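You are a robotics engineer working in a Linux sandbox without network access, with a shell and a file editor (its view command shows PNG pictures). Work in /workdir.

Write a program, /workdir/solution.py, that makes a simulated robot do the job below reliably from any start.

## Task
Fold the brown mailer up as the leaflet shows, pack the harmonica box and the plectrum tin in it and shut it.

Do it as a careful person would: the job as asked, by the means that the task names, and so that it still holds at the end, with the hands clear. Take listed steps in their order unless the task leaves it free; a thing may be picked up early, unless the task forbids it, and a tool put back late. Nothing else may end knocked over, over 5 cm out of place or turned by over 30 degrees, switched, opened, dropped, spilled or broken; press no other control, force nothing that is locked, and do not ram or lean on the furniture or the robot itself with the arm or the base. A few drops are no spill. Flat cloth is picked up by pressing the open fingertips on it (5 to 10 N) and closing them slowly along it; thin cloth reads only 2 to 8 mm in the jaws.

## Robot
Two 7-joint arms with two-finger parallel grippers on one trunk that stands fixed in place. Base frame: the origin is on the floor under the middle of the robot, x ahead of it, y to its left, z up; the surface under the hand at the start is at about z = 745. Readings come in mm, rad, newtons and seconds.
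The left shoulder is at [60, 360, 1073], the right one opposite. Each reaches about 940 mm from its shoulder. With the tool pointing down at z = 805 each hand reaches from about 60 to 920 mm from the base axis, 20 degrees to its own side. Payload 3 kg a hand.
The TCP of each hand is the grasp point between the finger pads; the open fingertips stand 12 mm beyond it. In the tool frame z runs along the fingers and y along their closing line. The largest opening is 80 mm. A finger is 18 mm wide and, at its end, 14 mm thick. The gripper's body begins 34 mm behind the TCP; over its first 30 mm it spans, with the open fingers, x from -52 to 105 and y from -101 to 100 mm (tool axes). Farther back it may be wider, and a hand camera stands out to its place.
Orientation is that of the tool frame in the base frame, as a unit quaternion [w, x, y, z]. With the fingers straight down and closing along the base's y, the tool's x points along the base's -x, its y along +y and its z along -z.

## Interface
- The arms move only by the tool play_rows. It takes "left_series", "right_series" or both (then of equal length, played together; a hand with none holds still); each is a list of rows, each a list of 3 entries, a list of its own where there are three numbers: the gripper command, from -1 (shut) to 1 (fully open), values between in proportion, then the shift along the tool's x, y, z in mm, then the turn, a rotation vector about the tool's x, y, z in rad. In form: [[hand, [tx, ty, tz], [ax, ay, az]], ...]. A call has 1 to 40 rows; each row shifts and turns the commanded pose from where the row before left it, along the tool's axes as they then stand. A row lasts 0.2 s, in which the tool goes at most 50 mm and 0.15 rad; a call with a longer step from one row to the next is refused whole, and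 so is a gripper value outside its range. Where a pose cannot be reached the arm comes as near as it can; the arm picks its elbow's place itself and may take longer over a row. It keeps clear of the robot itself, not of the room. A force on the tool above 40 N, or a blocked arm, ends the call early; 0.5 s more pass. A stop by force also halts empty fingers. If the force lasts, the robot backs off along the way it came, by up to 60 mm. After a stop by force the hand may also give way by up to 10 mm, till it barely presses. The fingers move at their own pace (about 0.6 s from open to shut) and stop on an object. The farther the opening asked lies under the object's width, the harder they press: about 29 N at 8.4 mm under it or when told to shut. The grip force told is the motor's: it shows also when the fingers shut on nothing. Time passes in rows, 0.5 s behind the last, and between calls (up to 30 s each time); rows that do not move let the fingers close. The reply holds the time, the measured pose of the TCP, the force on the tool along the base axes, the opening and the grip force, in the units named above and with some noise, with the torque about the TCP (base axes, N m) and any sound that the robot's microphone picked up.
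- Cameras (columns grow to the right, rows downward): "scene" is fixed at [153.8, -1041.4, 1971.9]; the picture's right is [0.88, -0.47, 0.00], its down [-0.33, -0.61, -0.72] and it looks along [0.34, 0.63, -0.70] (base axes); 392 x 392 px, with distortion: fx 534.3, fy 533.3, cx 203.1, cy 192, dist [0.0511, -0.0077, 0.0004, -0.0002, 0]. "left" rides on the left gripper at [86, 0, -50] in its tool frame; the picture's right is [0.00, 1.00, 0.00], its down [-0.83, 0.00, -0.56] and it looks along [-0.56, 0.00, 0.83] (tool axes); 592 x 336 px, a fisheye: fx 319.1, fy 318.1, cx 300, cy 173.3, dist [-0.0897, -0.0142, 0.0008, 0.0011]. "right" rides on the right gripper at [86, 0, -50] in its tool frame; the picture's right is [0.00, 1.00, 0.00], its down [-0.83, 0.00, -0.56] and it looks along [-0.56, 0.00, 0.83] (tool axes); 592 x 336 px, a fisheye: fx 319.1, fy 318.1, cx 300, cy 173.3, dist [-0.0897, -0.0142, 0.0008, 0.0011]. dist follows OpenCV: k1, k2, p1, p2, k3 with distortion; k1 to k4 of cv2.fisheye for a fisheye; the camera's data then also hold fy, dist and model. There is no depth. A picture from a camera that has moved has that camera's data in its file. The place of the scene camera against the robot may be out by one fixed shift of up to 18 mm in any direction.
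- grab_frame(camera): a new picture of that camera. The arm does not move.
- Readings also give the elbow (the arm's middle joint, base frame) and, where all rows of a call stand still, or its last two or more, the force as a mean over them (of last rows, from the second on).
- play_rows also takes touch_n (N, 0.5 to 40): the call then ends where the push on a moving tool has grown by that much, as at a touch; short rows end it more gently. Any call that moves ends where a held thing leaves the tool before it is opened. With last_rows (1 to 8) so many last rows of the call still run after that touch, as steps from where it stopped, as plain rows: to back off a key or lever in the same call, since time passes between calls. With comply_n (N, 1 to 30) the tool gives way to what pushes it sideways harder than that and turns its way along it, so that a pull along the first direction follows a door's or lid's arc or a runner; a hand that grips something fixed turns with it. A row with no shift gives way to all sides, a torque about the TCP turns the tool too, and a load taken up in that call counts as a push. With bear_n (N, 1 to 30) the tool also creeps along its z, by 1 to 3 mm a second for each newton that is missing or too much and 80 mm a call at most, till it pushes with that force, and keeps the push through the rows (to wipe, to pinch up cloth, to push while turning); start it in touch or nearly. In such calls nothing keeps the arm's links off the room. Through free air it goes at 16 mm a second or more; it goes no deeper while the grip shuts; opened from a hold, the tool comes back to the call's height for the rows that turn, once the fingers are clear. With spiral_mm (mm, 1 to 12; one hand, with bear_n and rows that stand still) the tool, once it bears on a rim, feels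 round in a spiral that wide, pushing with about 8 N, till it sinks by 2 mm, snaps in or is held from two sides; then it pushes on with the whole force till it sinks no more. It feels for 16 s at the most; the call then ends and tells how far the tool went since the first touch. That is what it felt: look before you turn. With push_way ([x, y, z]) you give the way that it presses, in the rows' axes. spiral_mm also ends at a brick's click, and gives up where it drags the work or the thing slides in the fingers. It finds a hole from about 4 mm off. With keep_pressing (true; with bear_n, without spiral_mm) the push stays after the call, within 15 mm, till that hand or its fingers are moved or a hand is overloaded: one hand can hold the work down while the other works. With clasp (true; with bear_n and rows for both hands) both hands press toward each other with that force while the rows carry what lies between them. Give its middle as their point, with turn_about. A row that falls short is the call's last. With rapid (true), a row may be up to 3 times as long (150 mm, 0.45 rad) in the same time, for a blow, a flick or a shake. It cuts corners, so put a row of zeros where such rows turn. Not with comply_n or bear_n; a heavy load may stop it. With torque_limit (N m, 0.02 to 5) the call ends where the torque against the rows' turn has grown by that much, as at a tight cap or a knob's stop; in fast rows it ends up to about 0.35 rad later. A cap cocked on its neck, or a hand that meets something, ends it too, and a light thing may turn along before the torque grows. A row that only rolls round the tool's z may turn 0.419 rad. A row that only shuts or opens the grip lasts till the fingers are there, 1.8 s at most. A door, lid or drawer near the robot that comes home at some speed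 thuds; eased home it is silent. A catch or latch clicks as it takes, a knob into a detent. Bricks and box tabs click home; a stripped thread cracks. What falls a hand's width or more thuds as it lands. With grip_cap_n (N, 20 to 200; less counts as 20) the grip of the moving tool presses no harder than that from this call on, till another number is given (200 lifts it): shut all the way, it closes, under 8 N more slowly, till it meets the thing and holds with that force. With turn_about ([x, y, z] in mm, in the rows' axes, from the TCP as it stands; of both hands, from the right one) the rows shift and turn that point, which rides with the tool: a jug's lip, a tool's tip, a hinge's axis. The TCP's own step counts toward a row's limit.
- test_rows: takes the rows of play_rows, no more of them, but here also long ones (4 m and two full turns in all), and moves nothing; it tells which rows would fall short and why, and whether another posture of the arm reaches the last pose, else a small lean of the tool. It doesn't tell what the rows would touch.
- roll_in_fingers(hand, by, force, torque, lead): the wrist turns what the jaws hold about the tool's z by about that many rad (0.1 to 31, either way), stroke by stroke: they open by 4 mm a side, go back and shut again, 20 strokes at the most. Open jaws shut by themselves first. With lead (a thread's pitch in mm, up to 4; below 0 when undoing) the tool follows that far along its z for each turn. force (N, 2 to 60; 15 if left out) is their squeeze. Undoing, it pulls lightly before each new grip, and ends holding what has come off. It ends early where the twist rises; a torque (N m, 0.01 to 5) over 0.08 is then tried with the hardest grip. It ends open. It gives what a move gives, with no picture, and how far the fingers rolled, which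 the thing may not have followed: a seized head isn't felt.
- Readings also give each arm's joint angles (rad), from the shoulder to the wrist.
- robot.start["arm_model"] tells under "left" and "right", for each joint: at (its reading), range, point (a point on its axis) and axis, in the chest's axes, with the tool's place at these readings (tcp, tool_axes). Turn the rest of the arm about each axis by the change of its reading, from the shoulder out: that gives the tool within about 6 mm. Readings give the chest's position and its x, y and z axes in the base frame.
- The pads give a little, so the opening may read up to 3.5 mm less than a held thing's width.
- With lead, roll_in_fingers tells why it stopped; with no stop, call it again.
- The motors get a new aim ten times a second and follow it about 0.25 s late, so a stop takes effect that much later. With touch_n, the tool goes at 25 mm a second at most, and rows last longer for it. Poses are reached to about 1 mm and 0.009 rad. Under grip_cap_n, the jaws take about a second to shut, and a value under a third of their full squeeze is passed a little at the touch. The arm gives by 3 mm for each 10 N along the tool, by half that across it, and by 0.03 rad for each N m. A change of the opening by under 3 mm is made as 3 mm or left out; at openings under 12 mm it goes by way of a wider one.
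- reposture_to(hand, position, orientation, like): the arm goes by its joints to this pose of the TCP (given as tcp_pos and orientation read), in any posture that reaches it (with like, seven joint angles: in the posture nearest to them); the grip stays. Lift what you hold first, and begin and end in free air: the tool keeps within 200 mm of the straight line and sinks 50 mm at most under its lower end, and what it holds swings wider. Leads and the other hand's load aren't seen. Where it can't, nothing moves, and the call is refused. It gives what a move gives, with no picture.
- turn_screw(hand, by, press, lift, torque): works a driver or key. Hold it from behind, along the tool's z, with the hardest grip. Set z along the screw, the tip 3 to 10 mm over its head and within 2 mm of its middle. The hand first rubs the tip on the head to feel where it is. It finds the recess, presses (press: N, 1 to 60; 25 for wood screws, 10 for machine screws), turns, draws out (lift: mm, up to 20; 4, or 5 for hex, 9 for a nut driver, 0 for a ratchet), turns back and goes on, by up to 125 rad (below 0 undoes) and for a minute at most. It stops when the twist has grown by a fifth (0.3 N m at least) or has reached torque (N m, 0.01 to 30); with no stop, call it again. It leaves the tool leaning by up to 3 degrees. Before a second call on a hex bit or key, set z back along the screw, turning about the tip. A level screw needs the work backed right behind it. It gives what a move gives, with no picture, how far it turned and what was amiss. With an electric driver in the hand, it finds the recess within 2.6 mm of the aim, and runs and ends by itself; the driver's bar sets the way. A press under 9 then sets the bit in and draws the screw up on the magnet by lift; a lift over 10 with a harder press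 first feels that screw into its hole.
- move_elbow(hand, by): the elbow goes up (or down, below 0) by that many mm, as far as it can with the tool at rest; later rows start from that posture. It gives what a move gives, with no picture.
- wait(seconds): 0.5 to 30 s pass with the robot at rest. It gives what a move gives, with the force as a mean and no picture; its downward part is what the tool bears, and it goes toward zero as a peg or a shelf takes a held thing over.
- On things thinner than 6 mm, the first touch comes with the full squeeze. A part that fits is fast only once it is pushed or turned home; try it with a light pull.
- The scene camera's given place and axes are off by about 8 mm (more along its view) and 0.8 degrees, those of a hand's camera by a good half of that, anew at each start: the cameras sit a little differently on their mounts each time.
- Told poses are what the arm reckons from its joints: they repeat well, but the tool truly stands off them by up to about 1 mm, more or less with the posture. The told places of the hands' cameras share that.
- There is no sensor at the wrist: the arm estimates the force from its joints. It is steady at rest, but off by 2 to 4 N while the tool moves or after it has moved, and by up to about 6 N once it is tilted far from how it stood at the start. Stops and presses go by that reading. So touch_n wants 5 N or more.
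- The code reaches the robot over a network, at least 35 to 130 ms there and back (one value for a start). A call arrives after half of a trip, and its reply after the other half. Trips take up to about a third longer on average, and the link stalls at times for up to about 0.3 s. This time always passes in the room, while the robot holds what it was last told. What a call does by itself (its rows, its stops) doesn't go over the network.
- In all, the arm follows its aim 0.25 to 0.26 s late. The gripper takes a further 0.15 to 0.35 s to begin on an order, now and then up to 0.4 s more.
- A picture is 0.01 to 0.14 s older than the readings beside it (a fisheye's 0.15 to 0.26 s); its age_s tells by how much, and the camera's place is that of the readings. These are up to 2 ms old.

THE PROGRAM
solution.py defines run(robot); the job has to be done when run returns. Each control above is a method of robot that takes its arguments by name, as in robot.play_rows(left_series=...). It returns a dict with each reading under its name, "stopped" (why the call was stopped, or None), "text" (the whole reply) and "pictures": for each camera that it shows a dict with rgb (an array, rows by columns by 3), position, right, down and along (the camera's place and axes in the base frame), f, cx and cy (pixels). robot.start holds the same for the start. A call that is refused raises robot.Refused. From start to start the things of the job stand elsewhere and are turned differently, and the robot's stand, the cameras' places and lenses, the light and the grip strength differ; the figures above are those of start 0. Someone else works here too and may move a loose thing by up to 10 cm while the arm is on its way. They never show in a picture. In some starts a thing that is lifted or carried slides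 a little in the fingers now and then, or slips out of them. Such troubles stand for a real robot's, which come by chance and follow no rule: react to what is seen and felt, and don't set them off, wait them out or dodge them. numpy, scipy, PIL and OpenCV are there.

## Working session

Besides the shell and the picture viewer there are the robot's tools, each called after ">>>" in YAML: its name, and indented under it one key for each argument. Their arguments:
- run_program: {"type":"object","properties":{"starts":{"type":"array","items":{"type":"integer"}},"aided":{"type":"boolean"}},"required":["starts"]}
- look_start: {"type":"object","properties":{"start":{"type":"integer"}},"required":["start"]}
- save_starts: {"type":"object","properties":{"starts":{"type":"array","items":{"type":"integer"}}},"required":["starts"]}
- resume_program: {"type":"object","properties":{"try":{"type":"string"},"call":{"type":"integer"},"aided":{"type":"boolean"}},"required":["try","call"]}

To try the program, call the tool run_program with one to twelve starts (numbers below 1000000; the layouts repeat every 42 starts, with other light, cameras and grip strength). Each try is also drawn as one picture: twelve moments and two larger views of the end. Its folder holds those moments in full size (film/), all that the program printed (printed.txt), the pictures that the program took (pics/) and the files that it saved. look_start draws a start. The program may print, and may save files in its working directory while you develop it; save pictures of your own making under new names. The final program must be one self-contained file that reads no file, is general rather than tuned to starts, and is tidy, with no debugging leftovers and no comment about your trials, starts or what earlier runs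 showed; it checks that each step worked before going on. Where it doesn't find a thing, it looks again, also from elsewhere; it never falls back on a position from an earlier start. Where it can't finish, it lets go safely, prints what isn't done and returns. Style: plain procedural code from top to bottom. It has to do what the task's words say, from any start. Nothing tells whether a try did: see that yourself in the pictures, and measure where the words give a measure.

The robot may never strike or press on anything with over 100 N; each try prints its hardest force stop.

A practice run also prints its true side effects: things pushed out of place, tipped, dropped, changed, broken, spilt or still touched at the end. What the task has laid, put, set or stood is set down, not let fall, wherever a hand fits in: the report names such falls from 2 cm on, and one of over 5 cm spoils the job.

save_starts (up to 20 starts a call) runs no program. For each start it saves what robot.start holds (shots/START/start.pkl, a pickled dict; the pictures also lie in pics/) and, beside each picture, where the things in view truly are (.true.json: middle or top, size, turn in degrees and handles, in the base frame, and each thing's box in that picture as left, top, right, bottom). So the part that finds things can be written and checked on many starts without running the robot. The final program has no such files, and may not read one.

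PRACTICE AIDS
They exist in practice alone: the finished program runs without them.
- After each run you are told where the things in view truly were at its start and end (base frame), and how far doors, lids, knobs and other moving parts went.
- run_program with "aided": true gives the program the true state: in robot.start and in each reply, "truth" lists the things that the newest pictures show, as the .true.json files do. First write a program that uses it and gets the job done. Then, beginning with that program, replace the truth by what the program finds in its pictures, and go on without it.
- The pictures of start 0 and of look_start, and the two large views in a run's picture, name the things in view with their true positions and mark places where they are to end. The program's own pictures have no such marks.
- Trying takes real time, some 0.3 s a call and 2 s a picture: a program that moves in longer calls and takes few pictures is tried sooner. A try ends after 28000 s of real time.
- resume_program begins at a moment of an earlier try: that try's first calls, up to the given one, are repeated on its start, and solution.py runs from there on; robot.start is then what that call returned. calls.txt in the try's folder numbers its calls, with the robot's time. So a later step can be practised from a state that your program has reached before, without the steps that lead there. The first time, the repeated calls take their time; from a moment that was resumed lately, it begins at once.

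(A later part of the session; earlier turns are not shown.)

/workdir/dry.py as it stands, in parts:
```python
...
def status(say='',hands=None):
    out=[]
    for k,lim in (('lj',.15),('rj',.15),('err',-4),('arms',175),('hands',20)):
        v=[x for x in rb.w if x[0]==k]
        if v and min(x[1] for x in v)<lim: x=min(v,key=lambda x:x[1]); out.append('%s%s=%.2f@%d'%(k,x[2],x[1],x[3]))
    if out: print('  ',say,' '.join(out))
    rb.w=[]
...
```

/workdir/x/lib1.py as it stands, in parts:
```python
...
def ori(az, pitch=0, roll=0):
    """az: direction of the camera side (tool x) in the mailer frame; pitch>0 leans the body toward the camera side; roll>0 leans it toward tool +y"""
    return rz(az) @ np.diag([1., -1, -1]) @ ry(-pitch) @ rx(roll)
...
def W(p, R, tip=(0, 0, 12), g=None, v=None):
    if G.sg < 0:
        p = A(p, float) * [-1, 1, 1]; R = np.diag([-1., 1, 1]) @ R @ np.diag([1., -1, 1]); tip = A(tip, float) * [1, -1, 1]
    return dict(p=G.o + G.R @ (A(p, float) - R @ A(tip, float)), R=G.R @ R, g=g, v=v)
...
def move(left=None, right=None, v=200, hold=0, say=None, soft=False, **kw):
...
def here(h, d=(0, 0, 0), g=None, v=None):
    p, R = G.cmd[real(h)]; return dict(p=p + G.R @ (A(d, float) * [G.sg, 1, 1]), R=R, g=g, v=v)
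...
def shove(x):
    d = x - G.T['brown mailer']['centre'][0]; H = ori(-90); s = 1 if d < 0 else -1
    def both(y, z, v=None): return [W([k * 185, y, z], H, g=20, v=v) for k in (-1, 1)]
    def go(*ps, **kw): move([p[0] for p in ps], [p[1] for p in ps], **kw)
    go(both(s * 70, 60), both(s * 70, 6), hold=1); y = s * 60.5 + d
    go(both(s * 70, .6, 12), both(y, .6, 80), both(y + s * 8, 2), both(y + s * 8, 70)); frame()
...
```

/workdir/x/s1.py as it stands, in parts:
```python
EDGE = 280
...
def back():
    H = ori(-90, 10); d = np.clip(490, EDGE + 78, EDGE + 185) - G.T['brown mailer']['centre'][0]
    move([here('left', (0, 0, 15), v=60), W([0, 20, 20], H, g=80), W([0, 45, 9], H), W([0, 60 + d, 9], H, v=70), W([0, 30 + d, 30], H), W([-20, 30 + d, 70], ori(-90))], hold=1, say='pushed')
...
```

```bash
cd /workdir && cat x/s1.py && cat geo.py && cat go lg an
```

```text
EDGE = 280
def look(): overview()
def pull(): shove(EDGE + 78); status('pulled')
def peg(t, x=54, dz=0, v=None):
    c, s = cs(t); off = np.interp(t, [15, 90, 120, 170], [9, 10, 10, 2]); r = 203
    return W([x, 56.5 + r * c + off * s, 1.5 + r * s - off * c + dz], ori(-90, 0, np.interp(t, [115, 165], [-62, -15])), (0, -40, 12), g=80, v=v)
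def edge():
    H = ori(-90)
    move([W([-30, -108, 70], H, g=10), W([-30, -108, 8], H), W([-30, -108, -9], H, v=30)], [W([220, 200, 160], H), peg(14, 110, 30), peg(14, 100)], hold=1, say='seesaw')
    move(right=peg(14, v=60), say='under')
    move([W([-30, -108, 8], H, v=40), W([-30, -108, 35], H)], say='down')
    press('left', [[-15, -15, 35]], ori(-90, -5), g=80)
    move(right=[peg(t, v=120) for t in (30, 45, 60, 75)], say='B'); need('B', 55, 85)
    move(right=[peg(50), peg(30), peg(18), peg(18, 100), peg(18, 150, 40)], hold=1, say='B off')
def back():
    H = ori(-90, 10); d = np.clip(490, EDGE + 78, EDGE + 185) - G.T['brown mailer']['centre'][0]
    move([here('left', (0, 0, 15), v=60), W([0, 20, 20], H, g=80), W([0, 45, 9], H), W([0, 60 + d, 9], H, v=70), W([0, 30 + d, 30], H), W([-20, 30 + d, 70], ori(-90))], hold=1, say='pushed')
def front():
    H = ori(-90)
    def arc(a, r=49, v=None): return W([48, -56.5 - r * cs(a)[0], r * cs(a)[1]], ori(0, 0, 48), (0, 40, 12), g=80, v=v)
    move([W([-25, 100, 60], H, g=80), W([-25, 100, 36], H), W([-25, 105, 4], H, v=40)], [W([200, -20, 160], ori(-45)), W([100, -100, 130], ori(0, 0, 25)), arc(35, 100), arc(17, 85)], hold=1, say='seesaw')
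    move(right=arc(30, v=60), say='under')
    move([W([-25, 100, 45], H, v=50), W([-25, 10, 45], H)], say='down')
    press('left', [[-25, 10, 40]], ori(-90, -10), g=80)
    move(right=[arc(a, v=70) for a in (38, 46)], say='F'); need('F', 40, 70)
    move(right=[arc(a) for a in (30, 18)] + [arc(15, 80), arc(40, 105), W([100, -100, 130], ori(0, 0, 25)), W([220, 0, 160], ori(-45))], say='F off')
    move(here('left', (0, 0, 70), v=100))
def flap_hold(**other):
    press('left', [[-200, 0, 90], [-195, 0, 40]], ori(180, 15), g=70, **other)
def over_b():
    side = peg
    t0 = ang('B') - 7
    flap_hold(right=[W([260, 100, 200], ori(-90)), side(t0, 120, 30), side(t0, 100)])
    move(right=side(t0), v=60, say='under')
    for ts in ((35, 50, 65), (80, 95, 110), (125, 140, 155), (165,), (172,)):
        move(right=[side(t, v=150) for t in ts], say='to %d' % ts[-1])
    need('B', 150, 185)
    move(right=[side(t) for t in (155, 140, 125, 110, 95, 80)] + [side(80, 170)], hold=1, say='B off'); need('B', 70, 105)
def ear_b():
    def P(e, r, z, R, dn=0, v=None):
        c, s = cs(e); u = A([c, -s, 0]); n = A([-s, -c, 0])
        V = A([[x, y, 12] for x in (-8.8, 8.8) for y in (40, 53.2)]) @ R.T; k = V[np.argmax(V @ n)] * .5 + V.mean(0) * .5
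        p = A([85, 56.5, 0]) + u * r - k + n * (k @ n - (V @ n).max() - 1.5 - dn); p[2] = z - V[:, 2].min()
        return W(p, R, (0, 0, 0), g=80, v=v)
    path = [(e, 38, z, ori(*o)) for e, z, o in ((0,16,(198,-42,0)),(20,16,(194,-42,0)),(40,15,(185,-42,0)),(60,12,(175,-42,8)),(80,10,(160,-42,12)),(100,10,(148,-44,15)),(120,12,(138,-47,17)),(140,14,(133,-50,20)),(155,14,(130,-50,22)),(170,14,(130,-50,22)),(185,14,(130,-50,22)))]
    R0 = path[0][3]
    move(right=[W([300, 20, 170], ori(-135, -15)), W([230, 20, 70], R0), P(0, 80, 20, R0, 14), P(0, 40, 16, R0, 14)], say='behind')
    for a, b in ((0, 2), (2, 4), (4, 6), (6, 8), (8, 9), (9, 10), (10, 11)):
        move(right=[P(*q, v=70) for q in path[a:b]], say='ear %d' % path[b - 1][0])
    move(right=[P(*q, dn=4) for q in path[8:3:-1]] + [P(*path[4], dn=12), W([220, -20, 90], ori(180, -30)), W([280, -40, 150], ori(-135, -15))], v=120, hold=1, say='ear off'); need('rbe', 60, 110)
def swap():
    move([here('left', (0, 0, 0)), W([-260, -40, 150], ori(-90)), W([-230, -20, 130], ori(-150, 10))], [here('right', (0, 0, 60), v=100), W([260, -40, 150], ori(-90)), W([280, -40, 150], ori(-90))]); flap_hold()
def over_f():
    R = ori(-90, 20)
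    def P(t, r=50, dz=0, v=None):
        c, s = cs(t); off = np.interp(t, [20, 60, 90, 150], [7.4, 10, 10, 3])
        return W([-20, -56.5 - r * c - off * s, 1.5 + r * s - off * c + dz], R, g=64, v=v)
    t0 = ang('F') - 2
    move(right=[W([200, -110, 160], ori(-90)), P(t0, 85, 90), P(t0, 80), P(t0, 56, v=50)], say='under')
    for ts in ((35, 50), (70, 90), (110, 130), (150, 168)):
        move(right=[P(t, v=90) for t in ts], say='to %d' % ts[-1])
    move(right=[P(t) for t in (150, 130, 110, 90, 75)] + [P(75, 50, 60), W([150, -130, 140], ori(-60))], hold=1, say='F off'); need('F', 70, 105)
def ear_f():
    R = ori(0)
    def I(x, y, z=25, g=50, v=None): return W([x, y, z], R, (0, -31.6, 12), g=g, v=v)
    move(right=[I(140, -90, 100), I(120, -85)], say='front')
    for ps in (((120, -56), (116, -40)), ((108, -28), (95, -20)), ((75, -17), (60, -24))):
        move(right=[I(*p) for p in ps], v=70, say='ear')
    move(right=I(60, -23, g=6), hold=5, say='pinch')
    move(right=I(60, -23, g=70), hold=3, say='open')
    move(right=[I(60, -23, 90, g=70), I(200, -23, 120, g=70)], say='off'); need('rfe', 60, 110)
"""offline geometry: blank model, hand model, clearances, drawing"""
import numpy as np, cv2
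from scipy.spatial.transform import Rotation as Rot
A=lambda x: np.array(x,float)
def rx(a): return Rot.from_euler('x',a,degrees=True).as_matrix()
def ry(a): return Rot.from_euler('y',a,degrees=True).as_matrix()
def rz(a): return Rot.from_euler('z',a,degrees=True).as_matrix()
def cs(a): return np.cos(np.radians(a)),np.sin(np.radians(a))
def ori(az,pitch=0,roll=0): return rz(az)@np.diag([1.,-1,-1])@ry(-pitch)@rx(roll)
def rect(x0,x1,y0,y1): return [(x0,y0),(x1,y0),(x1,y1),(x0,y1)]
ear=[(85,59.5),(133,59.5),(136,62.5),(136,101),(112,116),(85,116)]
wing=[(77+d,122+46*(d/53)**2) for d in np.linspace(0,53,7)]+[(130,203),(77,222)]
tuck=[(-72,229.5),(72,229.5)]+[(52+20*cs(a)[0],266+20*cs(a)[1]) for a in (0,30,60,90)]+[(-52+20*cs(a)[0],266+20*cs(a)[1]) for a in (90,120,150,180)]
# name: parent, hinge point, axis, outline
PAN={'floor':(None,None,None,rect(-88,88,-56.5,56.5)),
 'F':('floor',(0,-56.5),(-1,0),rect(-85,85,-119,-56.5)),'B':('floor',(0,56.5),(1,0),rect(-85,85,56.5,120)),
 'L':('B',(0,120),(1,0),rect(-77,77,120,229.5)),'T':('L',(0,229.5),(1,0),tuck)}
for n,s in (('r',1),('l',-1)):
    m=lambda P,t=1:[(s*x,t*y) for x,y in P]
    PAN[n+'fe']=('F',(85*s,0),(0,-s),m(ear,-1)); PAN[n+'be']=('B',(85*s,0),(0,-s),m(ear)); PAN[n+'w']=('L',(77*s,0),(0,-s),m(wing))
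    PAN[n+'o']=('floor',(88*s,0),(0,-s),m(rect(88,151.5,-58,58))); PAN[n+'t']=(n+'o',(151.5*s,0),(0,-s),m(rect(151.5,158,-53,53)))
    PAN[n+'i']=(n+'t',(158*s,0),(0,-s),m([(158,-53),(218.3,-50),(218.3,50),(158,53)]))
def poses(ang):
    T={}
    for n,(par,h,ax,_) in PAN.items():
        if par is None: T[n]=(np.eye(3),A([0,0,1.5])); continue
        Q=Rot.from_rotvec(A([*ax,0])*np.radians(ang.get(n,0))).as_matrix(); h=A([*h,0]); R,t=T[par]
        T[n]=(R@Q,t+R@(h-Q@h))
    return T
def pt(ang,n,x,y,z=0): R,t=poses(ang)[n]; return R@A([x,y,z])+t
def hexa(x,y0,y1,z,x2=None,y02=None,y12=None):
    a=[(x[0],y0,z[0]),(x[1],y0,z[0]),(x[1],y1,z[0]),(x[0],y1,z[0])]
    x2=x2 or x; y02=y0 if y02 is None else y02; y12=y1 if y12 is None else y12
    return A(a+[(x2[0],y02,z[1]),(x2[1],y02,z[1]),(x2[1],y12,z[1]),(x2[0],y12,z[1])])
FACES=[(0,1,2,3),(4,5,6,7),(0,1,5,4),(1,2,6,5),(2,3,7,6),(3,0,4,7)]
def parts(g):
    h=g/2; P={}
    for n,s in (('+',1),('-',-1)):
        P['tip'+n]=hexa((-8.8,8.8),s*h,s*(h+13.2),(12,-6))
        P['fl'+n]=hexa((-8.8,8.8),s*h,s*(h+14),(-6,-20),(-10.5,10.5),s*h,s*(h+26))
        P['ba'+n]=hexa((-10.5,10.5),s*h,s*(h+26),(-20,-34))
    P['body']=hexa((-22,22),-100,100,(-34,-48),(-29,29)); P['body2']=hexa((-29,29),-101,101,(-48,-100)); P['box']=hexa((-52,-28),-17,17,(-40,-85))
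    P['cam']=hexa((75,105),-22,22,(-40,-75)); P['brk']=hexa((28,85),-15,15,(-60,-100))
    P['wr']=hexa((-40,40),-40,40,(-100,-150)); P['wr2']=hexa((-48,48),-48,48,(-150,-260))
    return P
_c={}
def cloud(g):
    g=round(g,1)
    if g not in _c:
        out={}
        for n,V in parts(g).items():
            pts=[]; st=2 if n[:2] in('ti','fl','ba') else 4
            for f in FACES:
                a,b,c,d=V[list(f)]; u=np.linspace(0,1,int(np.linalg.norm(b-a)/st)+2)[:,None,None]; v=np.linspace(0,1,int(np.linalg.norm(d-a)/st)+2)[None,:,None]
                pts.append(((a*(1-u)+b*u)*(1-v)+(d*(1-u)+c*u)*v).reshape(-1,3))
            out[n]=np.vstack(pts)
        _c[g]=out
    return _c[g]
def H(p,R,tip=(0,0,12),g=80): return (A(p)-R@A(tip),R,g)
def polyd(P,poly):
    poly=A(poly); a=poly; b=np.roll(poly,-1,0); e=b-a; d=P[:,None]-a
    t=np.clip((d*e).sum(-1)/(e*e).sum(-1),0,1); dist=np.linalg.norm(d-t[...,None]*e,axis=-1).min(1)
    cr=e[:,0]*d[...,1]-e[:,1]*d[...,0]
    return np.where((cr>=0).all(1)|(cr<=0).all(1),0,dist)
def clear(hand,ang,lim=8,other=None):
    p,R,g=hand; T=poses(ang); out={}
    for n,C in cloud(g).items():
        C=C@R.T+p
        if C[:,2].min()<lim: out[n,'table']=C[:,2].min()
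        for k,(Q,t) in T.items():
            L=(C-t)@Q; poly=A(PAN[k][3]); lo,hi=poly.min(0)-lim,poly.max(0)+lim
            L=L[(np.abs(L[:,2])<lim+1.5)&(L[:,0]>lo[0])&(L[:,0]<hi[0])&(L[:,1]>lo[1])&(L[:,1]<hi[1])]
            if len(L):
                d2=polyd(L[:,:2],poly); dz=np.abs(L[:,2])-1.5
                d=np.where(d2>0,np.hypot(d2,np.maximum(dz,0)),dz).min()
                if d<lim: out[n,k]=d
    return out
def handgap(h1,h2):
    from scipy.spatial import cKDTree
    C=[np.vstack(list(cloud(g).values()))[::3]@R.T+p for p,R,g in (h1,h2)]
    return cKDTree(C[0]).query(C[1])[0].min()
def show(tag,hand,ang,lim=8,other=None):
    c=clear(hand,ang,lim); s=' '.join('%s/%s=%.0f'%(*k,v) for k,v in sorted(c.items(),key=lambda x:x[1]))
    if other is not None: s+=' | gap %.0f'%handgap(hand,other)
    print(tag,s)
def draw(hands,ang,az=-60,el=25,sc=1.0,size=(380,330),c=(20,20,90)):
    V=rz(-az-90); V=rx(el-90)@V
    polys=[]
    for k,(Q,t) in poses(ang).items():
        poly=A(PAN[k][3]); m=poly.mean(0)
        for a,b in zip(poly,np.roll(poly,-1,0)):
            for w0,w1 in ((0,.5),(.5,1)):
                tri=A([m+(a-m)*w0,m+(a-m)*w1,m+(b-m)*w1,m+(b-m)*w0]); polys.append((np.c_[tri,np.zeros(4)]@Q.T+t,(215,170,110),[1] if w1==1 else [],Q[:,2]))
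    for (p,R,g),col in zip(hands,((120,160,255),(120,220,140))):
        for n,Vv in parts(g).items():
            Vv=Vv@R.T+p
            for f in FACES:
                q=Vv[list(f)]; nn=np.cross(q[1]-q[0],q[3]-q[0]); polys.append((q,col,[0,1,2,3],nn/np.linalg.norm(nn)))
    im=np.full((size[1],size[0],3),255,np.uint8); zb=np.full(im.shape[:2],-1e9); yy,xx=np.mgrid[:size[1],:size[0]]
    for q,col,ed,nn in polys:
        s=(q-A(c))@V.T; uv=np.c_[size[0]/2+s[:,0]*sc,size[1]/2-s[:,1]*sc]; n=V@nn
        m=np.zeros(im.shape[:2],np.uint8); cv2.fillPoly(m,[np.round(uv).astype(np.int32)],1)
        for e in ed: cv2.line(m,tuple(np.round(uv[e]).astype(int)),tuple(np.round(uv[(e+1)%4]).astype(int)),2)
        z=np.full(zb.shape,s[:,2].mean()) if abs(n[2])<.05 else s[0,2]-(n[0]*((xx-size[0]/2)/sc-s[0,0])+n[1]*((size[1]/2-yy)/sc-s[0,1]))/n[2]
        z=np.clip(z,s[:,2].min(),s[:,2].max())+(m==2)*1.5
        k=(m>0)&(z>zb); zb[k]=z[k]; im[k]=A(col)*(.55+.45*abs(n@A([.3,.6,.74]))); im[k&(m==2)]=40
    return im
#!/bin/bash
# go stage[-] ... : build solution.py that runs these stages (trailing - = mirrored)
L=""; for s in "$@"; do if [[ $s == *- ]]; then L="$L(${s%-}, -1), "; else L="$L($s, 1), "; fi; done
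cat /workdir/x/lib1.py /workdir/x/s?.py > /workdir/solution.py; echo "def run(robot): stages(robot, [$L])" >> /workdir/solution.py
python3 -c "import ast;ast.parse(open('/workdir/solution.py').read())"
#!/usr/bin/env python3
import sys,glob,re
a=sys.argv[1:]
ds=sorted(glob.glob('/workdir/runs/*'))
if a and not a[0].isdigit(): sel=[d for d in ds if a[0] in d]
else:
    last=ds[-1].split('/')[-1][:3]
    sel=[d for d in ds if d.split('/')[-1].startswith(last)]
    if a: sel=[d for d in sel if d.endswith('start'+a[0])]
for d in sel:
    print('==',d)
    try: print(open(d+'/log.txt').read())
    except Exception as e: print(e)
    try: print(''.join(open(d+'/printed.txt').readlines()[-8:]))
    except Exception: pass
#!/usr/bin/env python3
"""an RUN i [j...]: post-hoc clearances of recorded states; an RUN -d az el i j ...: draw"""
import sys,glob,pickle; sys.path.insert(0,'/workdir')
from geo import *; import dev
d=[x for x in sorted(glob.glob('/workdir/runs/*')) if sys.argv[1] in x][-1]; rec=pickle.load(open(d+'/rec.pkl','rb'))
def mat(q): return Rot.from_quat([q[1],q[2],q[3],q[0]]).as_matrix()
def state(i):
    s=rec[i]; m=s['T']['brown mailer']; Q=rz(m['yaw']); T=s['T']
    if m['tilt']>0 and all(k in T for k in ('front wall','left outer wall')):
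        ex=Q[:,0]; a=A(T['front wall']['axis']); b=A(T['left outer wall']['axis']); a*=np.sign(a@Q[:,0]); b*=np.sign(b@Q[:,1]); u,_,vt=np.linalg.svd(np.c_[a,b,np.cross(a,b)]); Q=u@vt
    o=A(m['centre'])+[0,0,.5]-Q@A([0,0,1.5])
    return [(Q.T@(A(s['r'][h+'_tcp_pos'])-o),Q.T@mat(s['r'][h+'_orientation']),max(0,round(s['r'][h+'_grip_width']))) for h in ('left','right')],s['ang']
a=sys.argv[2:]
if a[0]=='-d':
    ims=[]
    for i in map(int,a[3:]):
        hs,ang=state(i); im=draw(hs,ang,float(a[1]),float(a[2]),size=(340,300),c=(20,0,80),sc=.9); cv2.putText(im,'%d %s'%(i,rec[i]['say']),(3,14),0,.45,(255,0,0)); ims.append(im)
    dev.save('a',dev.grid(ims,3))
else:
    for i in map(int,a):
        hs,ang=state(i)
        for n,h in zip('LR',hs): show('%d %s %s'%(i,n,np.round(h[0]+h[1][:,2]*12)),h,ang,5,hs[0] if n=='R' else None)
```

```bash
cd /workdir && cat dry.py kin.py srch.py dev.py; ./lg 021; cat x/e5.py
```

```text
"""dry.py x y stage...: runs solution stages on a kinematic stand-in; reports joint limits, hand gap, arm gap"""
import sys,os,glob; sys.path.insert(0,'/workdir'); os.chdir('/tmp')
from kin import *
import geo
def segd(a,b,c,d):
    t=np.linspace(0,1,6)[:,None]; return np.linalg.norm((a+t*(b-a))[:,None]-(c+t*(d-c))[None],axis=-1).min()
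class Fake:
    Refused=Exception
    def __init__(s,c):
        s.q={h:MD[h][0].copy() for h in MD}; s.P={h:fk(h,s.q[h])[:2] for h in MD}; s.g={h:80 for h in MD}; s.t=0; s.c=list(c)+[746]; s.w=[]; s.start=s.rep()
    def rep(s):
        r=dict(time_s=s.t,stopped=None,text='',truth=[dict(name='brown mailer',centre=s.c,yaw=-90,tilt=0)])
        for h in MD:
            q=Rot.from_matrix(s.P[h][1]).as_quat(); r.update({h+'_tcp_pos':s.P[h][0],h+'_orientation':np.roll(q,1),h+'_wrist_force':[0,0,0],h+'_grip_width':s.g[h]})
        return r
    def grab_frame(s,camera): return dict(pictures={camera:None})
    def wait(s,seconds): return s.rep()
    def play_rows(s,**k):
        rows={h:k[h+'_series'] for h in MD if h+'_series' in k}
        for i in range(len(next(iter(rows.values())))):
            s.t+=.2; w=[]
            for h in rows:
                g,d,a=rows[h][i]; p,R=s.P[h]; s.P[h]=(p+R@A(d),R@Rot.from_rotvec(a).as_matrix()); s.g[h]=round(40*g+40)
                s.q[h],e=ik(h,*s.P[h],s.q[h],14); rg=MD[h][1]; m=np.minimum(s.q[h]-rg[:,0],rg[:,1]-s.q[h])
                s.w.append((h[0]+'j',m.min(),m.argmin()+1,i)); s.w.append(('err',-e,h[0],i))
            pts={h:fk(h,s.q[h])[2] for h in MD}; L={h:[(pts[h][3],pts[h][5]),(pts[h][5],pts[h][6]),(pts[h][6],s.P[h][0]-s.P[h][1][:,2]*100)] for h in MD}
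            s.w.append(('arms',min(segd(*a,*b) for a in L['left'] for b in L['right']),'',i))
            if np.linalg.norm(s.P['left'][0]-s.P['right'][0])<300: s.w.append(('hands',handgap(*[(*s.P[h],s.g[h]) for h in MD]),'',i))
        return s.rep()
src=''.join(open(f).read() for f in ['/workdir/x/lib1.py']+sorted(glob.glob('/workdir/x/s?.py'))); ns={}; exec(src,ns)
rb=Fake((float(sys.argv[1]),float(sys.argv[2]))); NOM=dict(B=26,F=22,L=0,T=0)
def status(say='',hands=None):
    out=[]
    for k,lim in (('lj',.15),('rj',.15),('err',-4),('arms',175),('hands',20)):
        v=[x for x in rb.w if x[0]==k]
        if v and min(x[1] for x in v)<lim: x=min(v,key=lambda x:x[1]); out.append('%s%s=%.2f@%d'%(k,x[2],x[1],x[3]))
    if out: print('  ',say,' '.join(out))
    rb.w=[]
ns.update(status=status,need=lambda *a:None,ang=lambda k:NOM.get(k,90),print=print)
ns['init'](rb)
for a in sys.argv[3:]:
    if a[0].isdigit(): rb.c[:2]=map(float,a.split(',')); ns['note'](rb.rep()); continue
    print(a); ns['G'].sg=-1 if a[-1]=='-' else 1; ns['frame'](); ns[a.rstrip('-')](); status('end')
import numpy as np,pickle
from geo import *
S=pickle.load(open('/workdir/shots/30/start.pkl','rb')); M=S['arm_model']; CH=A(S['chest position'])
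def model(h):
    m=M[h]; return A(m['at']),A(m['range']),A(m['point'])+CH,A(m['axis']),A(m['tcp'])+CH,A(m['tool_axes'])
def rod(a,t):
    K=A([[0,-a[2],a[1]],[a[2],0,-a[0]],[-a[1],a[0],0]]); return np.eye(3)+np.sin(t)*K+(1-np.cos(t))*K@K
MD={h:model(h) for h in ('left','right')}
def fk(h,q):
    at,rg,P,AX,tcp,TA=MD[h]; R=np.eye(3); t=np.zeros(3); ps=[]; axs=[]
    for i in range(7):
        ps.append(R@P[i]+t); axs.append(R@AX[i]); Q=rod(AX[i]/np.linalg.norm(AX[i]),q[i]-at[i]); t=t+R@(P[i]-Q@P[i]); R=R@Q
    return R@tcp+t,R@TA.T,A(ps),A(axs)
def ik(h,p,R,q=None,it=60):
    at,rg=MD[h][:2]; q=at.copy() if q is None else q.copy(); mid=rg.mean(1); hw=(rg[:,1]-rg[:,0])/2
    for k in range(it):
        pc,Rc,ps,axs=fk(h,q); e=np.r_[(p-pc)/300,Rot.from_matrix(R@Rc.T).as_rotvec()]
        J=np.r_[np.cross(axs,pc-ps).T/300,axs.T]; Ji=J.T@np.linalg.inv(J@J.T+1e-3*np.eye(6)); x=(q-mid)/hw
        d=Ji@e+(np.eye(7)-Ji@J)@(-.3*x**7-.03*(q-at)*[0,0,1,0,0,0,0])*(k<it-8); d*=min(1,.3/np.abs(d).max()); q=np.clip(q+d,rg[:,0]+.02,rg[:,1]-.02)
    return q,np.linalg.norm(e[:3])*300+np.linalg.norm(e[3:])*100
def reach(h,hand,c=(490,0),q=None):
    p,R,g=hand; Q=rz(-90); q,e=ik(h,A([*c,745])+Q@p,Q@R,q); rg=MD[h][1]; m=np.minimum(q-rg[:,0],rg[:,1]-q)
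    return q,'err%.0f j%d:%.2f q=%s'%(e,m.argmin()+1,m.min(),np.round(q,1))
if __name__=='__main__':
    for h in MD: print(MD[h][1].tolist(), np.round(MD[h][2]).tolist()); print(fk(h,MD[h][0])[:2])
from geo import *
import itertools,sys
def ppts(ang,names,st=9):
    out=[]; T=poses(ang)
    for k in names:
        poly=A(PAN[k][3]); lo,hi=poly.min(0),poly.max(0)
        g=np.stack(np.meshgrid(np.arange(lo[0],hi[0],st),np.arange(lo[1],hi[1],st)),-1).reshape(-1,2); g=g[polyd(g,poly)==0]
        e=np.vstack([np.linspace(a,b,int(np.linalg.norm(b-a)/5)+2)[:-1] for a,b in zip(poly,np.roll(poly,-1,0))])
        P=np.vstack([g,e]); Q,t=T[k]; out.append(np.c_[P,np.zeros(len(P))]@Q.T+t)
    return np.vstack(out).astype(np.float32)
def boxes(g):
    P=parts(g); n=list(P); lo=A([P[k].min(0) for k in n]); hi=A([P[k].max(0) for k in n])
    for i,k in enumerate(n):
        if k=='fl+': hi[i,1]-=6
        if k=='fl-': lo[i,1]+=6
    return n,((lo+hi)/2).astype(np.float32),((hi-lo)/2).astype(np.float32),np.vstack([P[k] for k in n])
def bd(P,p,R,c,h):
    L=(P-p.astype(np.float32))@R.astype(np.float32); d=np.maximum(np.abs(L[:,None]-c)-h,0)
    return np.sqrt((d*d).sum(-1).min(0))-1.5
if __name__=='__main__':
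    F=float(sys.argv[1]); fe=float(sys.argv[2]); es=list(range(0,166,15))
    base=dict(F=F,rfe=fe,B=90)
    res={}
    import kin; oris=[]
    for p in range(-60,41,10):
        for r in (-30,-15,0,15,30):
            for azs in (range(-90,-286,-15),range(-75,91,15)):
                q=None
                for az in azs:
                    f=min(1,abs(az+90)/60+.3)
                    for ff in ((f,1) if f<1 else (1,)): q,t=kin.reach('right',H([90,35,15],ori(az,p*ff,r*ff),(0,46,12)),(470,10),q)
                    if t.startswith('err0') and float(t.split(':')[1][:4])>=.3: oris.append((az,p,r))
    print(len(oris))
    RS=[ori(*o) for o in oris]
    for g,s in eval(sys.argv[3]):
        n,c,h,V=boxes(g); work=[i for i,k in enumerate(n) if k[-1]==('+' if s>0 else '-') or (g==0 and k[-1] in '+-')]
        rest=[i for i in range(len(n)) if i not in work]; tipV=np.vstack([V[i*8:i*8+8] for i in work if n[i][:3]=='tip'])
        tc=tipV[tipV[:,2]>10].mean(0); S=np.full((len(es),len(oris)),-99.); Z=np.zeros_like(S)
        for ie,e in enumerate(es):
            ang=dict(base,rbe=e); O=ppts(dict(ang,B=90+(6 if e<90 else 0)),['B','L','rw','F','rfe'],14); O=O[O[:,0]>-30]; E=ppts(ang,['rbe'],12)
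            u=A([cs(e)[0],-cs(e)[1],0]); nn=A([-cs(e)[1],-cs(e)[0],0])
            for io,R in enumerate(RS):
                if R[0,2]>.2: continue
                W_=tipV@R.T; w=W_@nn; k=W_[w>w.max()-1].mean(0)
                for z in (8,18,28,40):
                    p=A([85,56.5,0])+u*38-nn*1.5-k; p[2]=z-W_[:,2].min()
                    t=(V@R.T+p)[:,2].reshape(-1,8).min(1)[rest].min()-3
                    if t<4: continue
                    m=min(t,bd(E,p,R,c[rest],h[rest]).min())
                    if m<3: continue
                    d=bd(O,p,R,c,h); m=min(m,d[rest].min(),d[work].min()+4); sc=min(m,12)-(k[2]+p[2])*.1
                    if sc>S[ie,io]: S[ie,io]=sc; Z[ie,io]=z
        Q=Rot.from_matrix(np.array(RS)).as_quat(); D=np.degrees(2*np.arccos(np.clip(np.abs(Q@Q.T),0,1))); pen=np.where(D>23,1e3,D*.03)
        best=S[0].copy(); tot=S[0].copy(); back=[]
        for ie in range(1,len(es)):
            cand=(tot-pen)+0; j=cand.argmax(1); back.append(j); tot=cand[np.arange(len(j)),j]+np.where(S[ie]<3,S[ie]*3-9,S[ie])
        i=tot.argmax(); path=[i]
        for j in back[::-1]: i=j[i]; path.append(i)
        print(g,s,'%.0f'%tot.max(),' '.join('%d:%s z%d s%.0f'%(e,str(oris[i]).replace(' ',''),Z[ie,i],S[ie,i]) for ie,(e,i) in enumerate(zip(es,path[::-1]))),flush=True)
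import cv2, numpy as np, pickle, json
def project(c, P):
    P=np.asarray(P,float); d=P-np.asarray(c['position'])
    x=d@np.asarray(c['right']); y=d@np.asarray(c['down']); z=d@np.asarray(c['along'])
    k=c['dist']
    if c['model']=='fisheye':
        r=np.hypot(x,y)+1e-9; t=np.arctan2(r,z); t2=t*t
        s=t*(1+t2*(k[0]+t2*(k[1]+t2*(k[2]+t2*k[3]))))/r
        u=x*s; v=y*s; ok=t<1.2
    else:
        ok=z>1; z=np.maximum(z,1); x=x/z;y=y/z; r2=x*x+y*y; s=1+r2*(k[0]+r2*(k[1]+r2*k[4]))
        u=x*s+2*k[2]*x*y+k[3]*(r2+2*x*x); v=y*s+k[2]*(r2+2*y*y)+2*k[3]*x*y
    return np.stack([np.where(ok,u*c['f']+c['cx'],-1e3),np.where(ok,v*c['fy']+c['cy'],-1e3)],-1)
def ortho(c,o,ex,ey,w,h,interp=cv2.INTER_CUBIC):
    u,v=np.meshgrid(np.arange(w),np.arange(h))
    P=np.asarray(o)+u[...,None]*np.asarray(ex)+v[...,None]*np.asarray(ey)
    m=project(c,P).astype(np.float32)
    return cv2.remap(c['rgb'],m[...,0],m[...,1],interp)
def save(n,im): cv2.imwrite('/workdir/v/'+n+'.png',np.ascontiguousarray(im[...,::-1]) if im.ndim==3 else im)
def grid(ims,n):
    h=max(i.shape[0] for i in ims); w=max(i.shape[1] for i in ims)
    ims=[np.pad(i,((0,h-i.shape[0]),(0,w-i.shape[1]),(0,0))) for i in ims]
    ims=ims+[np.zeros_like(ims[0])]*((-len(ims))%n)
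    return np.vstack([np.hstack(ims[r:r+n]) for r in range(0,len(ims),n)])
def loadpic(path):
    c=json.load(open(path[:-4]+'.json')); c['rgb']=cv2.imread(path)[...,::-1].copy(); return c
def back1():
    H = ori(-90)
    def side(t, x=60, dz=0, v=None):
        c, s = cs(t); return W([x, 56.5 + 191 * c - 10.5 * s, 191 * s + 10.5 * c + dz], rx(t * .65) @ ori(-90, 0, -42), (0, -40, 12), g=80, v=v)
    move([W([-20, -108, 70], H, g=40), W([-20, -108, 8], H), W([-20, -108, -7, ], H, v=30)], [W([200, 200, 120], H), side(0, 90, 40), side(0, 90, 6)], hold=1, say='seesaw'); angles()
    move(right=[side(0, 84, v=20), side(0, 60, v=50)], say='under')
    move([W([-20, -108, 8], H, v=50), W([-20, -108, 30], H)]); angles()
    press('left', [[-55, -10, 30]], ori(-110, 15), g=30, d=3)
    for ts in ((5, 10, 20), (30, 45, 60), (72, 84)):
        move(right=[side(t, v=120) for t in ts], say='up'); angles()
    move(right=[side(60), side(40), side(25), side(22, 100), side(22, 150, 40)], hold=1); angles()
def front1(top):
    def arc(a, r=55, v=None): return W([60, -56.5 - r * cs(a)[0], r * cs(a)[1]], ori(0, 0, 33), (0, 40, 12), g=80, v=v)
    move(right=[W([200, -30, 130], ori(0)), arc(50, 130), arc(-5, 80), arc(-7)], say='under')
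    move(right=[arc(a, v=70) for a in np.linspace(5, top, 7)], say='F'); angles()
    move(right=[arc(a) for a in np.linspace(top, top * .3, 4)] + [arc(top * .3, 80), arc(50, 150)]); angles()
def back2(top):
    def far(t, r=212, v=None):
        c, s = cs(t); lean = np.interp(t, [25, 80, 170], [17, 0, -35])
        return W([40, 56.5 + r * c, 1.5 + r * s], ori(0, 0, -lean), (0, -40, 12), g=80, v=v)
    press('left', [[-180, 0, 80]], ori(180, 20), g=70, d=3, right=[W([200, 200, 190], ori(0)), far(40, 275), far(27, 250)])
    move(right=far(25), v=80); angles()
    for ts in ((35, 50, 65), (80, 95, 110), (125, 140, 155), (top,)):
        move(right=[far(t, v=150) for t in ts], say='to %d' % ts[-1]); angles()
    move(right=[far(t) for t in (150, 130, 110, 90, 70)] + [far(70, 260)], hold=1); angles()
def backear():
    R = ori(-90, 30)
    def I(x, y, z=32, v=None): return W([x, y, z], R, (0, 46.6, 12), g=80, v=v)
    move(right=[W([270, 150, 260], ori(-45)), W([270, 20, 150], ori(-90)), I(150, 20, 60), I(150, 40)])
    move(right=I(150, 106), v=80, say='push wing'); angles()
    move(right=I(124, 106), v=60); angles()
    for ps in (((122, 75), (120, 50)), ((112, 32), (98, 24)), ((75, 24), (58, 32)), ((50, 45), (48, 55)), ((48, 68),)):
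        move(right=[I(*p) for p in ps], v=70, say='ear'); angles()
    move(right=[I(48, 35), I(48, 20, 90), I(170, 20, 100)], v=120, hold=1); angles()
def front2():
    def F(t, g, r=42, x=-50, p=0, v=None):
        c, s = cs(t); return W([x, -56.5 - r * c, 1.5 + r * s], rx(90 - t) @ ori(180, p), g=g, v=v)
    move([W([-150, -100, 130], ori(180)), F(58, 40, 100), F(58, 40, v=80)], [W([250, -60, 130], ori(0))])
    move(F(58, 0), hold=4, say='grip'); angles()
    move([F(t, 0) for t in (70, 90, 110, 129)], v=120, hold=1, say='over'); angles()
    move([F(t, 0) for t in (110, 90, 70)], v=150); move(F(70, 16), hold=3); angles()
    move([F(70, 16, 38, -60, 20), F(70, 0, 38, -60, 20)], v=80, hold=4); move(F(90, 0, 38, -60, 20), v=120, say='regrip'); angles()
def frontear():
    R = ori(0, 15)
    def I(x, y, z=31, g=50, v=None): return W([x, y, z], R, (0, -25, 12), g=g, v=v)
    move(right=[I(140, -95, 100), I(118, -92)])
    move(right=[I(118, -60), I(112, -40), I(98, -30), I(80, -30), I(60, -33)], v=70, hold=1, say='ear'); angles()
    move(right=I(60, -30, g=2), hold=5, say='pinch'); angles()
    move(right=[I(60, -30, g=70)], hold=3); angles()
    move(right=[I(60, -30, 90, g=70), I(200, -30, 120, g=70)]); angles()
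def roll():
    P = G.cmd['left']
    def tilt(a, v=None):
        c = G.o + G.R @ A([-88, 0, 0.]); Q = G.R @ ry(-a) @ G.R.T
        return dict(p=c + Q @ (P[0] - c) + [0, 0, a * .6], R=Q @ P[1], g=None, v=v)
    def O(t, r=119, dz=0, v=None):
        c, s = cs(t); return W([88 + r * c, -15, r * s + 10 * c + dz], ori(-90, 0, -np.interp(t, [0, 45, 90], [41, 38, 20])), (0, -40, 12), g=80, v=v)
    move(right=[W([260, -15, 130], ori(-90)), O(0, 150, 60), O(0, 150, 6)]); move(tilt(6, 40), hold=1, say='tilt'); angles()
    move(right=[O(0, 144, v=20), O(0, v=50)], say='under')
    move(tilt(0, 40), say='untilt'); angles()
    for ts in ((10, 20, 35), (50, 70, 85)):
        move(right=[O(t, v=100) for t in ts], hold=1, say='up'); angles()
    move(right=[O(60), O(40), O(38, 150)], hold=1); angles()
    g = 42
    def I(x, z, lean, v=None): return W([x, -10, z], ori(-90, 0, -lean), (0, g / 2 + 13.2, 12), g=g, v=v)
    def arc(t): c, s = cs(t); return I(88 + 130 * c + 4, 1.5 + 130 * s - 20, 25)
    move(right=[I(205, 130, 25), I(200, 66, 25)])
    move(right=[arc(t) for t in (42, 55, 70, 85, 92)], v=80, hold=1, say='outer'); angles()
    def over(f, r=43): c, s = cs(f); return I(85 - r * s + 2 * c, 66 + r * c + 2 * s, np.interp(f, [0, 90], [25, 10]))
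    for fs in ((15, 30, 45), (60, 75, 90)):
        move(right=[over(f) for f in fs], v=60, hold=1, say='over'); angles()
    def C(z, g, x=None, v=None): return W([89.5 - g / 2 + 1 if x is None else x, -10, z], ori(-90), g=g, v=v)
    move(right=[C(52, 42), C(40, 42)], v=40, hold=1, say='down'); angles()
    move(right=[C(25, 42)], v=40, hold=1, say='down'); angles()
    move(right=[C(25, 34), C(25, 26), C(25, 18)], v=20, hold=2, say='close'); angles()
    move(right=[C(25, 12, 84.8), C(25, 0, 84.8)], v=20, hold=5, say='pinch'); angles()
    move(right=C(25, 30, 84.8), hold=3); angles()
    move(right=[C(100, 30, 84.8), W([200, 0, 150], ori(-90))]); angles()
    move(dict(p=P[0], R=P[1], g=30, v=None), hold=4); angles()
def run(robot):
    init(robot); frame(); V = variant(); print('variant', V)
    overview()
    if V == 4:
        shove(347); back1(); move(W([-55, -10, 80], ori(-110, 15)), W([200, 0, 150], ori(-90))); frame(); shove(460); back2(170); backear()
    if V == 1:
        shove(325)
        press('left', [[-100, 20, 80], [-60, 25, 40]], ori(-90), g=10, d=3)
        for a in (-30, -60, -90):
            def arc(a): c, s = cs(a); return W([70, -56.5 - 52 * c + 2 * s, 1.5 + 52 * s + 2 * c], ori(-90, 0, -20), (0, -14, 12), g=2)
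            move(right=[arc(50), arc(10)] + [arc(b) for b in np.linspace(0, a, 4)], v=100, hold=1, say='to %d' % a); angles()
            move(right=[arc(b) for b in np.linspace(a, 10, 4)], v=100, hold=1); angles()
    if V == 0:
        shove(347)
        press('left', [[-100, 20, 100], [-60, 20, 60]], ori(180, 10), g=30, d=3); front1(110)
        move([W([-60, 20, 100], ori(180, 10)), W([-185, -60, 100], ori(-90))], [W([185, -60, 130], ori(-90))]); frame(); shove(490); front2(); frontear(); roll()
```

View /workdir/start0/pics/000_scene.png

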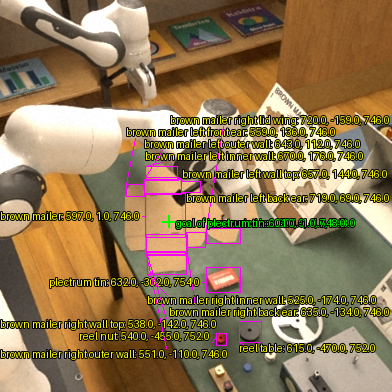

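```bash
cd /workdir && sed -i 's/W(\[48, -56.5 - r/W([55, -56.5 - r/; s/W(\[-25, 100, 60\]/W([-35, 100, 60]/; s/W(\[-25, 100, 36\]/W([-35, 100, 36]/; s/W(\[-25, 105, 4\]/W([-35, 105, 4]/; s/W(\[-25, 100, 45\]/W([-35, 100, 45]/; s/W(\[-25, 10, 45\]/W([-35, 10, 45]/; s/\[\[-25, 10, 40\]\]/[[-35, 10, 40]]/' x/s1.py && python3 dry.py 358 0 edge back 465,0 front over_b ear_b && ./go back front over_b ear_b && cat runs/021_start198/calls.txt; cat runs/021_start198/log.txt; cat runs/022*/log.txt
```

```text
edge
back
front
   down hands=16.90@7
   hold hands=18.62@0
over_b
ear_b
1 2.6 s play_rows
2 2.6 s grab_frame
3 5.6 s play_rows
4 9.0 s play_rows
5 13.2 s play_rows
6 14.6 s play_rows
7 16.0 s play_rows
8 17.5 s play_rows
9 19.1 s play_rows
10 22.1 s play_rows
11 25.1 s play_rows
12 25.9 s play_rows
13 28.6 s play_rows
14 30.2 s play_rows
15 32.6 s play_rows
16 32.7 s grab_frame
0 13s seesaw |l F-2,-1,6 e1,1,3 |r F1,0,2 > F=-6 B=-3 L=-2 M0,-6,29 y0 t20
1 15s under |r F3,1,1 >  M0,-6,29 y0 t20
2 16s down |l F0,-1,0 > F=-1 B=-0 L=-0 M0,-2,13 y0 t9
3 19s hold |l F0,0,6 e1,1,4 > F=1 B=10 L=7 M0,-2,0 y0 t0
4 22s B |r F2,2,1 > B=66 L=11 M0,-3,0 y0 t0
5 25s B off |r F2,2,1 > B=26 M-1,-4,0 y0 t0
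#### end edge 1 t=25.1 F=1 B=26 L=11 T=1
6 30s hold |l F-2,-5,11 e1,1,5 > L=1
   !! ['right hand : row 5 (row 5: joint 4 at its end ; short by 17.0 mm and 0.07 rad)']
7 33s stopped F under |r F1,-1,0 e128,17,130 w79.7 > 
STOP None
0 31s hold |l F-2,-8,17 > B=26
   !! ["right hand : row 14 (row 14:  meet the robot's body; short by 12.0 mm and 0.0 rad)"]
1 35s stopped F under |r F1,-1,1 e0,-32,11 > 
STOP None
```

>>> resume_program:
  try: "021_start198"
  call: 11
  aided: true

```text
start 198: the program ran to its end; ended at 43 s after 9 calls; force stops 0; side effects: band mailer is still touched; band mailer front is still touched; band mailer left side is still touched; picture: runs/023_start198/film.png
truly, at the start (base frame, mm): brown mailer middle [469.0, 6.0, 746.0], turned -92.0 degrees; harmonica box middle [598.0, 214.0, 756.0], turned -112.0 degrees; brown mailer inside top [473.0, 6.0, 748.0], turned -92.0 degrees; plectrum tin middle [643.0, -279.0, 754.0], turned -165.0 degrees; brown mailer right inner wall middle [462.0, -183.0, 746.0], turned to 0.0 degrees (shut 90.0, open 0.0); brown mailer left lid wing middle [647.0, 100.0, 746.0], turned to 0.0 degrees (shut 90.0, open 0.0); brown mailer right wall top middle [463.0, -149.0, 746.0], turned to -0.0 degrees (shut 90.0, open 0.0); brown mailer left back ear middle [559.0, 113.0, 746.0], turned to 0.0 degrees (shut 90.0, open 0.0); brown mailer right outer wall middle [465.0, -114.0, 746.0], turned to -0.0 degrees (shut 90.0, open 0.0); brown mailer left inner wall middle [475.0, 195.0, 746.0], turned to 0.0 degrees (shut 90.0, open 0.0); reel nut middle [390.0, -405.0, 752.0], turned -90.0 degrees; brown mailer left wall top middle [474.0, 161.0, 746.0], turned to 0.0 degrees (shut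 90.0, open 0.0); reel table middle [465.0, -420.0, 752.0], turned -90.0 degrees; brown mailer right front ear middle [378.0, -101.0, 746.0], turned to -0.0 degrees (shut 90.0, open 0.0); brown mailer left outer wall middle [473.0, 126.0, 746.0], turned to -0.0 degrees (shut 90.0, open 0.0); brown mailer right back ear middle [552.0, -107.0, 746.0], turned to 0.0 degrees (shut 90.0, open 0.0)
truly, at the end (base frame, mm): brown mailer middle [385.0, 9.0, 756.0], turned -93.0 degrees; harmonica box middle [598.0, 214.0, 756.0], turned -112.0 degrees; brown mailer inside top [389.0, 9.0, 757.0], turned -93.0 degrees; plectrum tin middle [643.0, -279.0, 754.0], turned -165.0 degrees; brown mailer front wall middle [302.0, 13.0, 781.0], turned to 18.2 degrees (shut 90.0, open 0.0); brown mailer right front ear middle [298.0, -97.0, 781.0], turned to 0.0 degrees (shut 90.0, open 0.0); brown mailer back wall middle [471.0, 5.0, 754.0], turned to 23.2 degrees (shut 90.0, open 0.0); brown mailer left outer wall middle [391.0, 129.0, 758.0], turned to 2.5 degrees (shut 90.0, open 0.0); brown mailer left back ear middle [475.0, 115.0, 753.0], turned to -0.0 degrees (shut 90.0, open 0.0); brown mailer right outer wall middle [379.0, -110.0, 757.0], turned to -0.0 degrees (shut 90.0, open 0.0); brown mailer left wall top middle [393.0, 164.0, 759.0], turned to 0.0 degrees (shut 90.0, open 0.0); brown mailer left front ear middle [308.0, 123.0, 781.0], turned to 0.2 degrees (shut 90.0, open 0.0); brown mailer right wall top middle [378.0, -145.0, 757.0], turned to -0.0 degrees (shut 90.0, open 0.0); brown mailer left inner wall middle [394.0, 198.0, 761.0], turned to 0.1 degrees (shut 90.0, open 0.0); brown mailer lid middle [555.0, 2.0, 773.0], turned to -0.3 degrees (shut 90.0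, open 0.0); brown mailer right back ear middle [465.0, -104.0, 754.0], turned to 0.0 degrees (shut 90.0, open 0.0)
truly, parts that move: brown mailer right inner wall turns from 90 (shut) to 0 (open) degrees: 0 at the start, 0 to 0 on the way, 0 at the end; brown mailer left lid wing turns from 90 (shut) to 0 (open) degrees: 0 at the start, 0 to 0.2 on the way, 0.2 at the end; brown mailer right wall top turns from 90 (shut) to 0 (open) degrees: -0 at the start, -0 to -0 on the way, -0 at the end; brown mailer left back ear turns from 90 (shut) to 0 (open) degrees: 0 at the start, 0 to 0 on the way, -0 at the end; brown mailer right outer wall turns from 90 (shut) to 0 (open) degrees: -0 at the start, -0.1 to -0 on the way, -0 at the end; brown mailer left inner wall turns from 90 (shut) to 0 (open) degrees: 0 at the start, 0 to 0.1 on the way, 0.1 at the end; brown mailer left wall top turns from 90 (shut) to 0 (open) degrees: 0 at the start, 0 to 0 on the way, 0 at the end; brown mailer right front ear turns from 90 (shut) to 0 (open) degrees: -0 at the start, -0 to -0 on the way, 0 at the end
```

```bash
cd /workdir && ./lg
```

```text
== /workdir/runs/023_start198
0 29s pushed |l F0,-1,0 e-1,0,-3 > B=25 M-1,33,25 y-1 t25
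#### end back 1 t=29.2 F=1 B=25 T=1
1 34s seesaw |l F-2,-2,6 |r F1,-1,1 >  M1,0,25 y0 t25
2 36s under |r F1,-2,2 >  M1,0,25 y0 t25
3 38s down |l F1,0,1 e0,0,-3 >  M1,0,25 y0 t25
4 42s hold |l F-2,-6,17 e0,0,6 > F=12 B=23 M1,-4,8 y0 t8
5 43s F |r F6,-6,-2 > F=18 M2,-2,10 y0 t10
STOP F=18 not in 40..70
```

View /workdir/runs/023_start198/film.png

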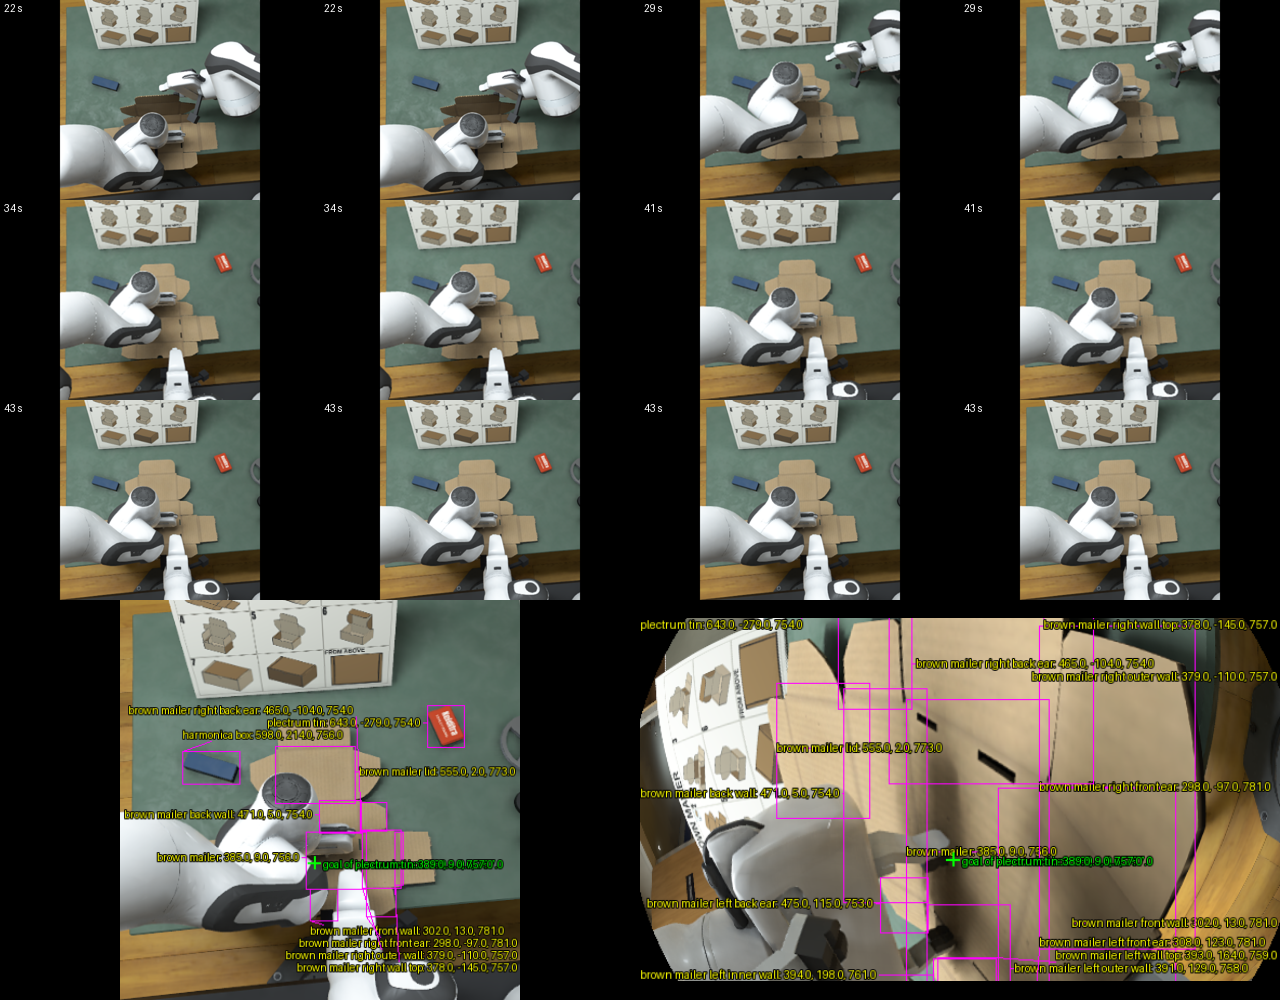

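```bash
cd /workdir
python3 - <<'E'
import re
s=open('/workdir/x/s1.py').read()
i=s.index('def back():'); j=s.index('def flap_hold')
s=s[:i]+'''def back():
    move([here('left', (0, 0, 30), v=60), W([-100, -60, 70], ori(-90))]); shove(np.clip(490, EDGE + 78, EDGE + 185)); status('pushed')
'''+s[j:]
open('/workdir/x/s1.py','w').write(s)
E
python3 dry.py 358 0 edge back 465,0 over_b ear_b && ./go back over_b ear_b
```

```text
edge
back
   pushed lj4=0.02@6 rj4=0.02@8 errl=-30.88@8
over_b
ear_b
```

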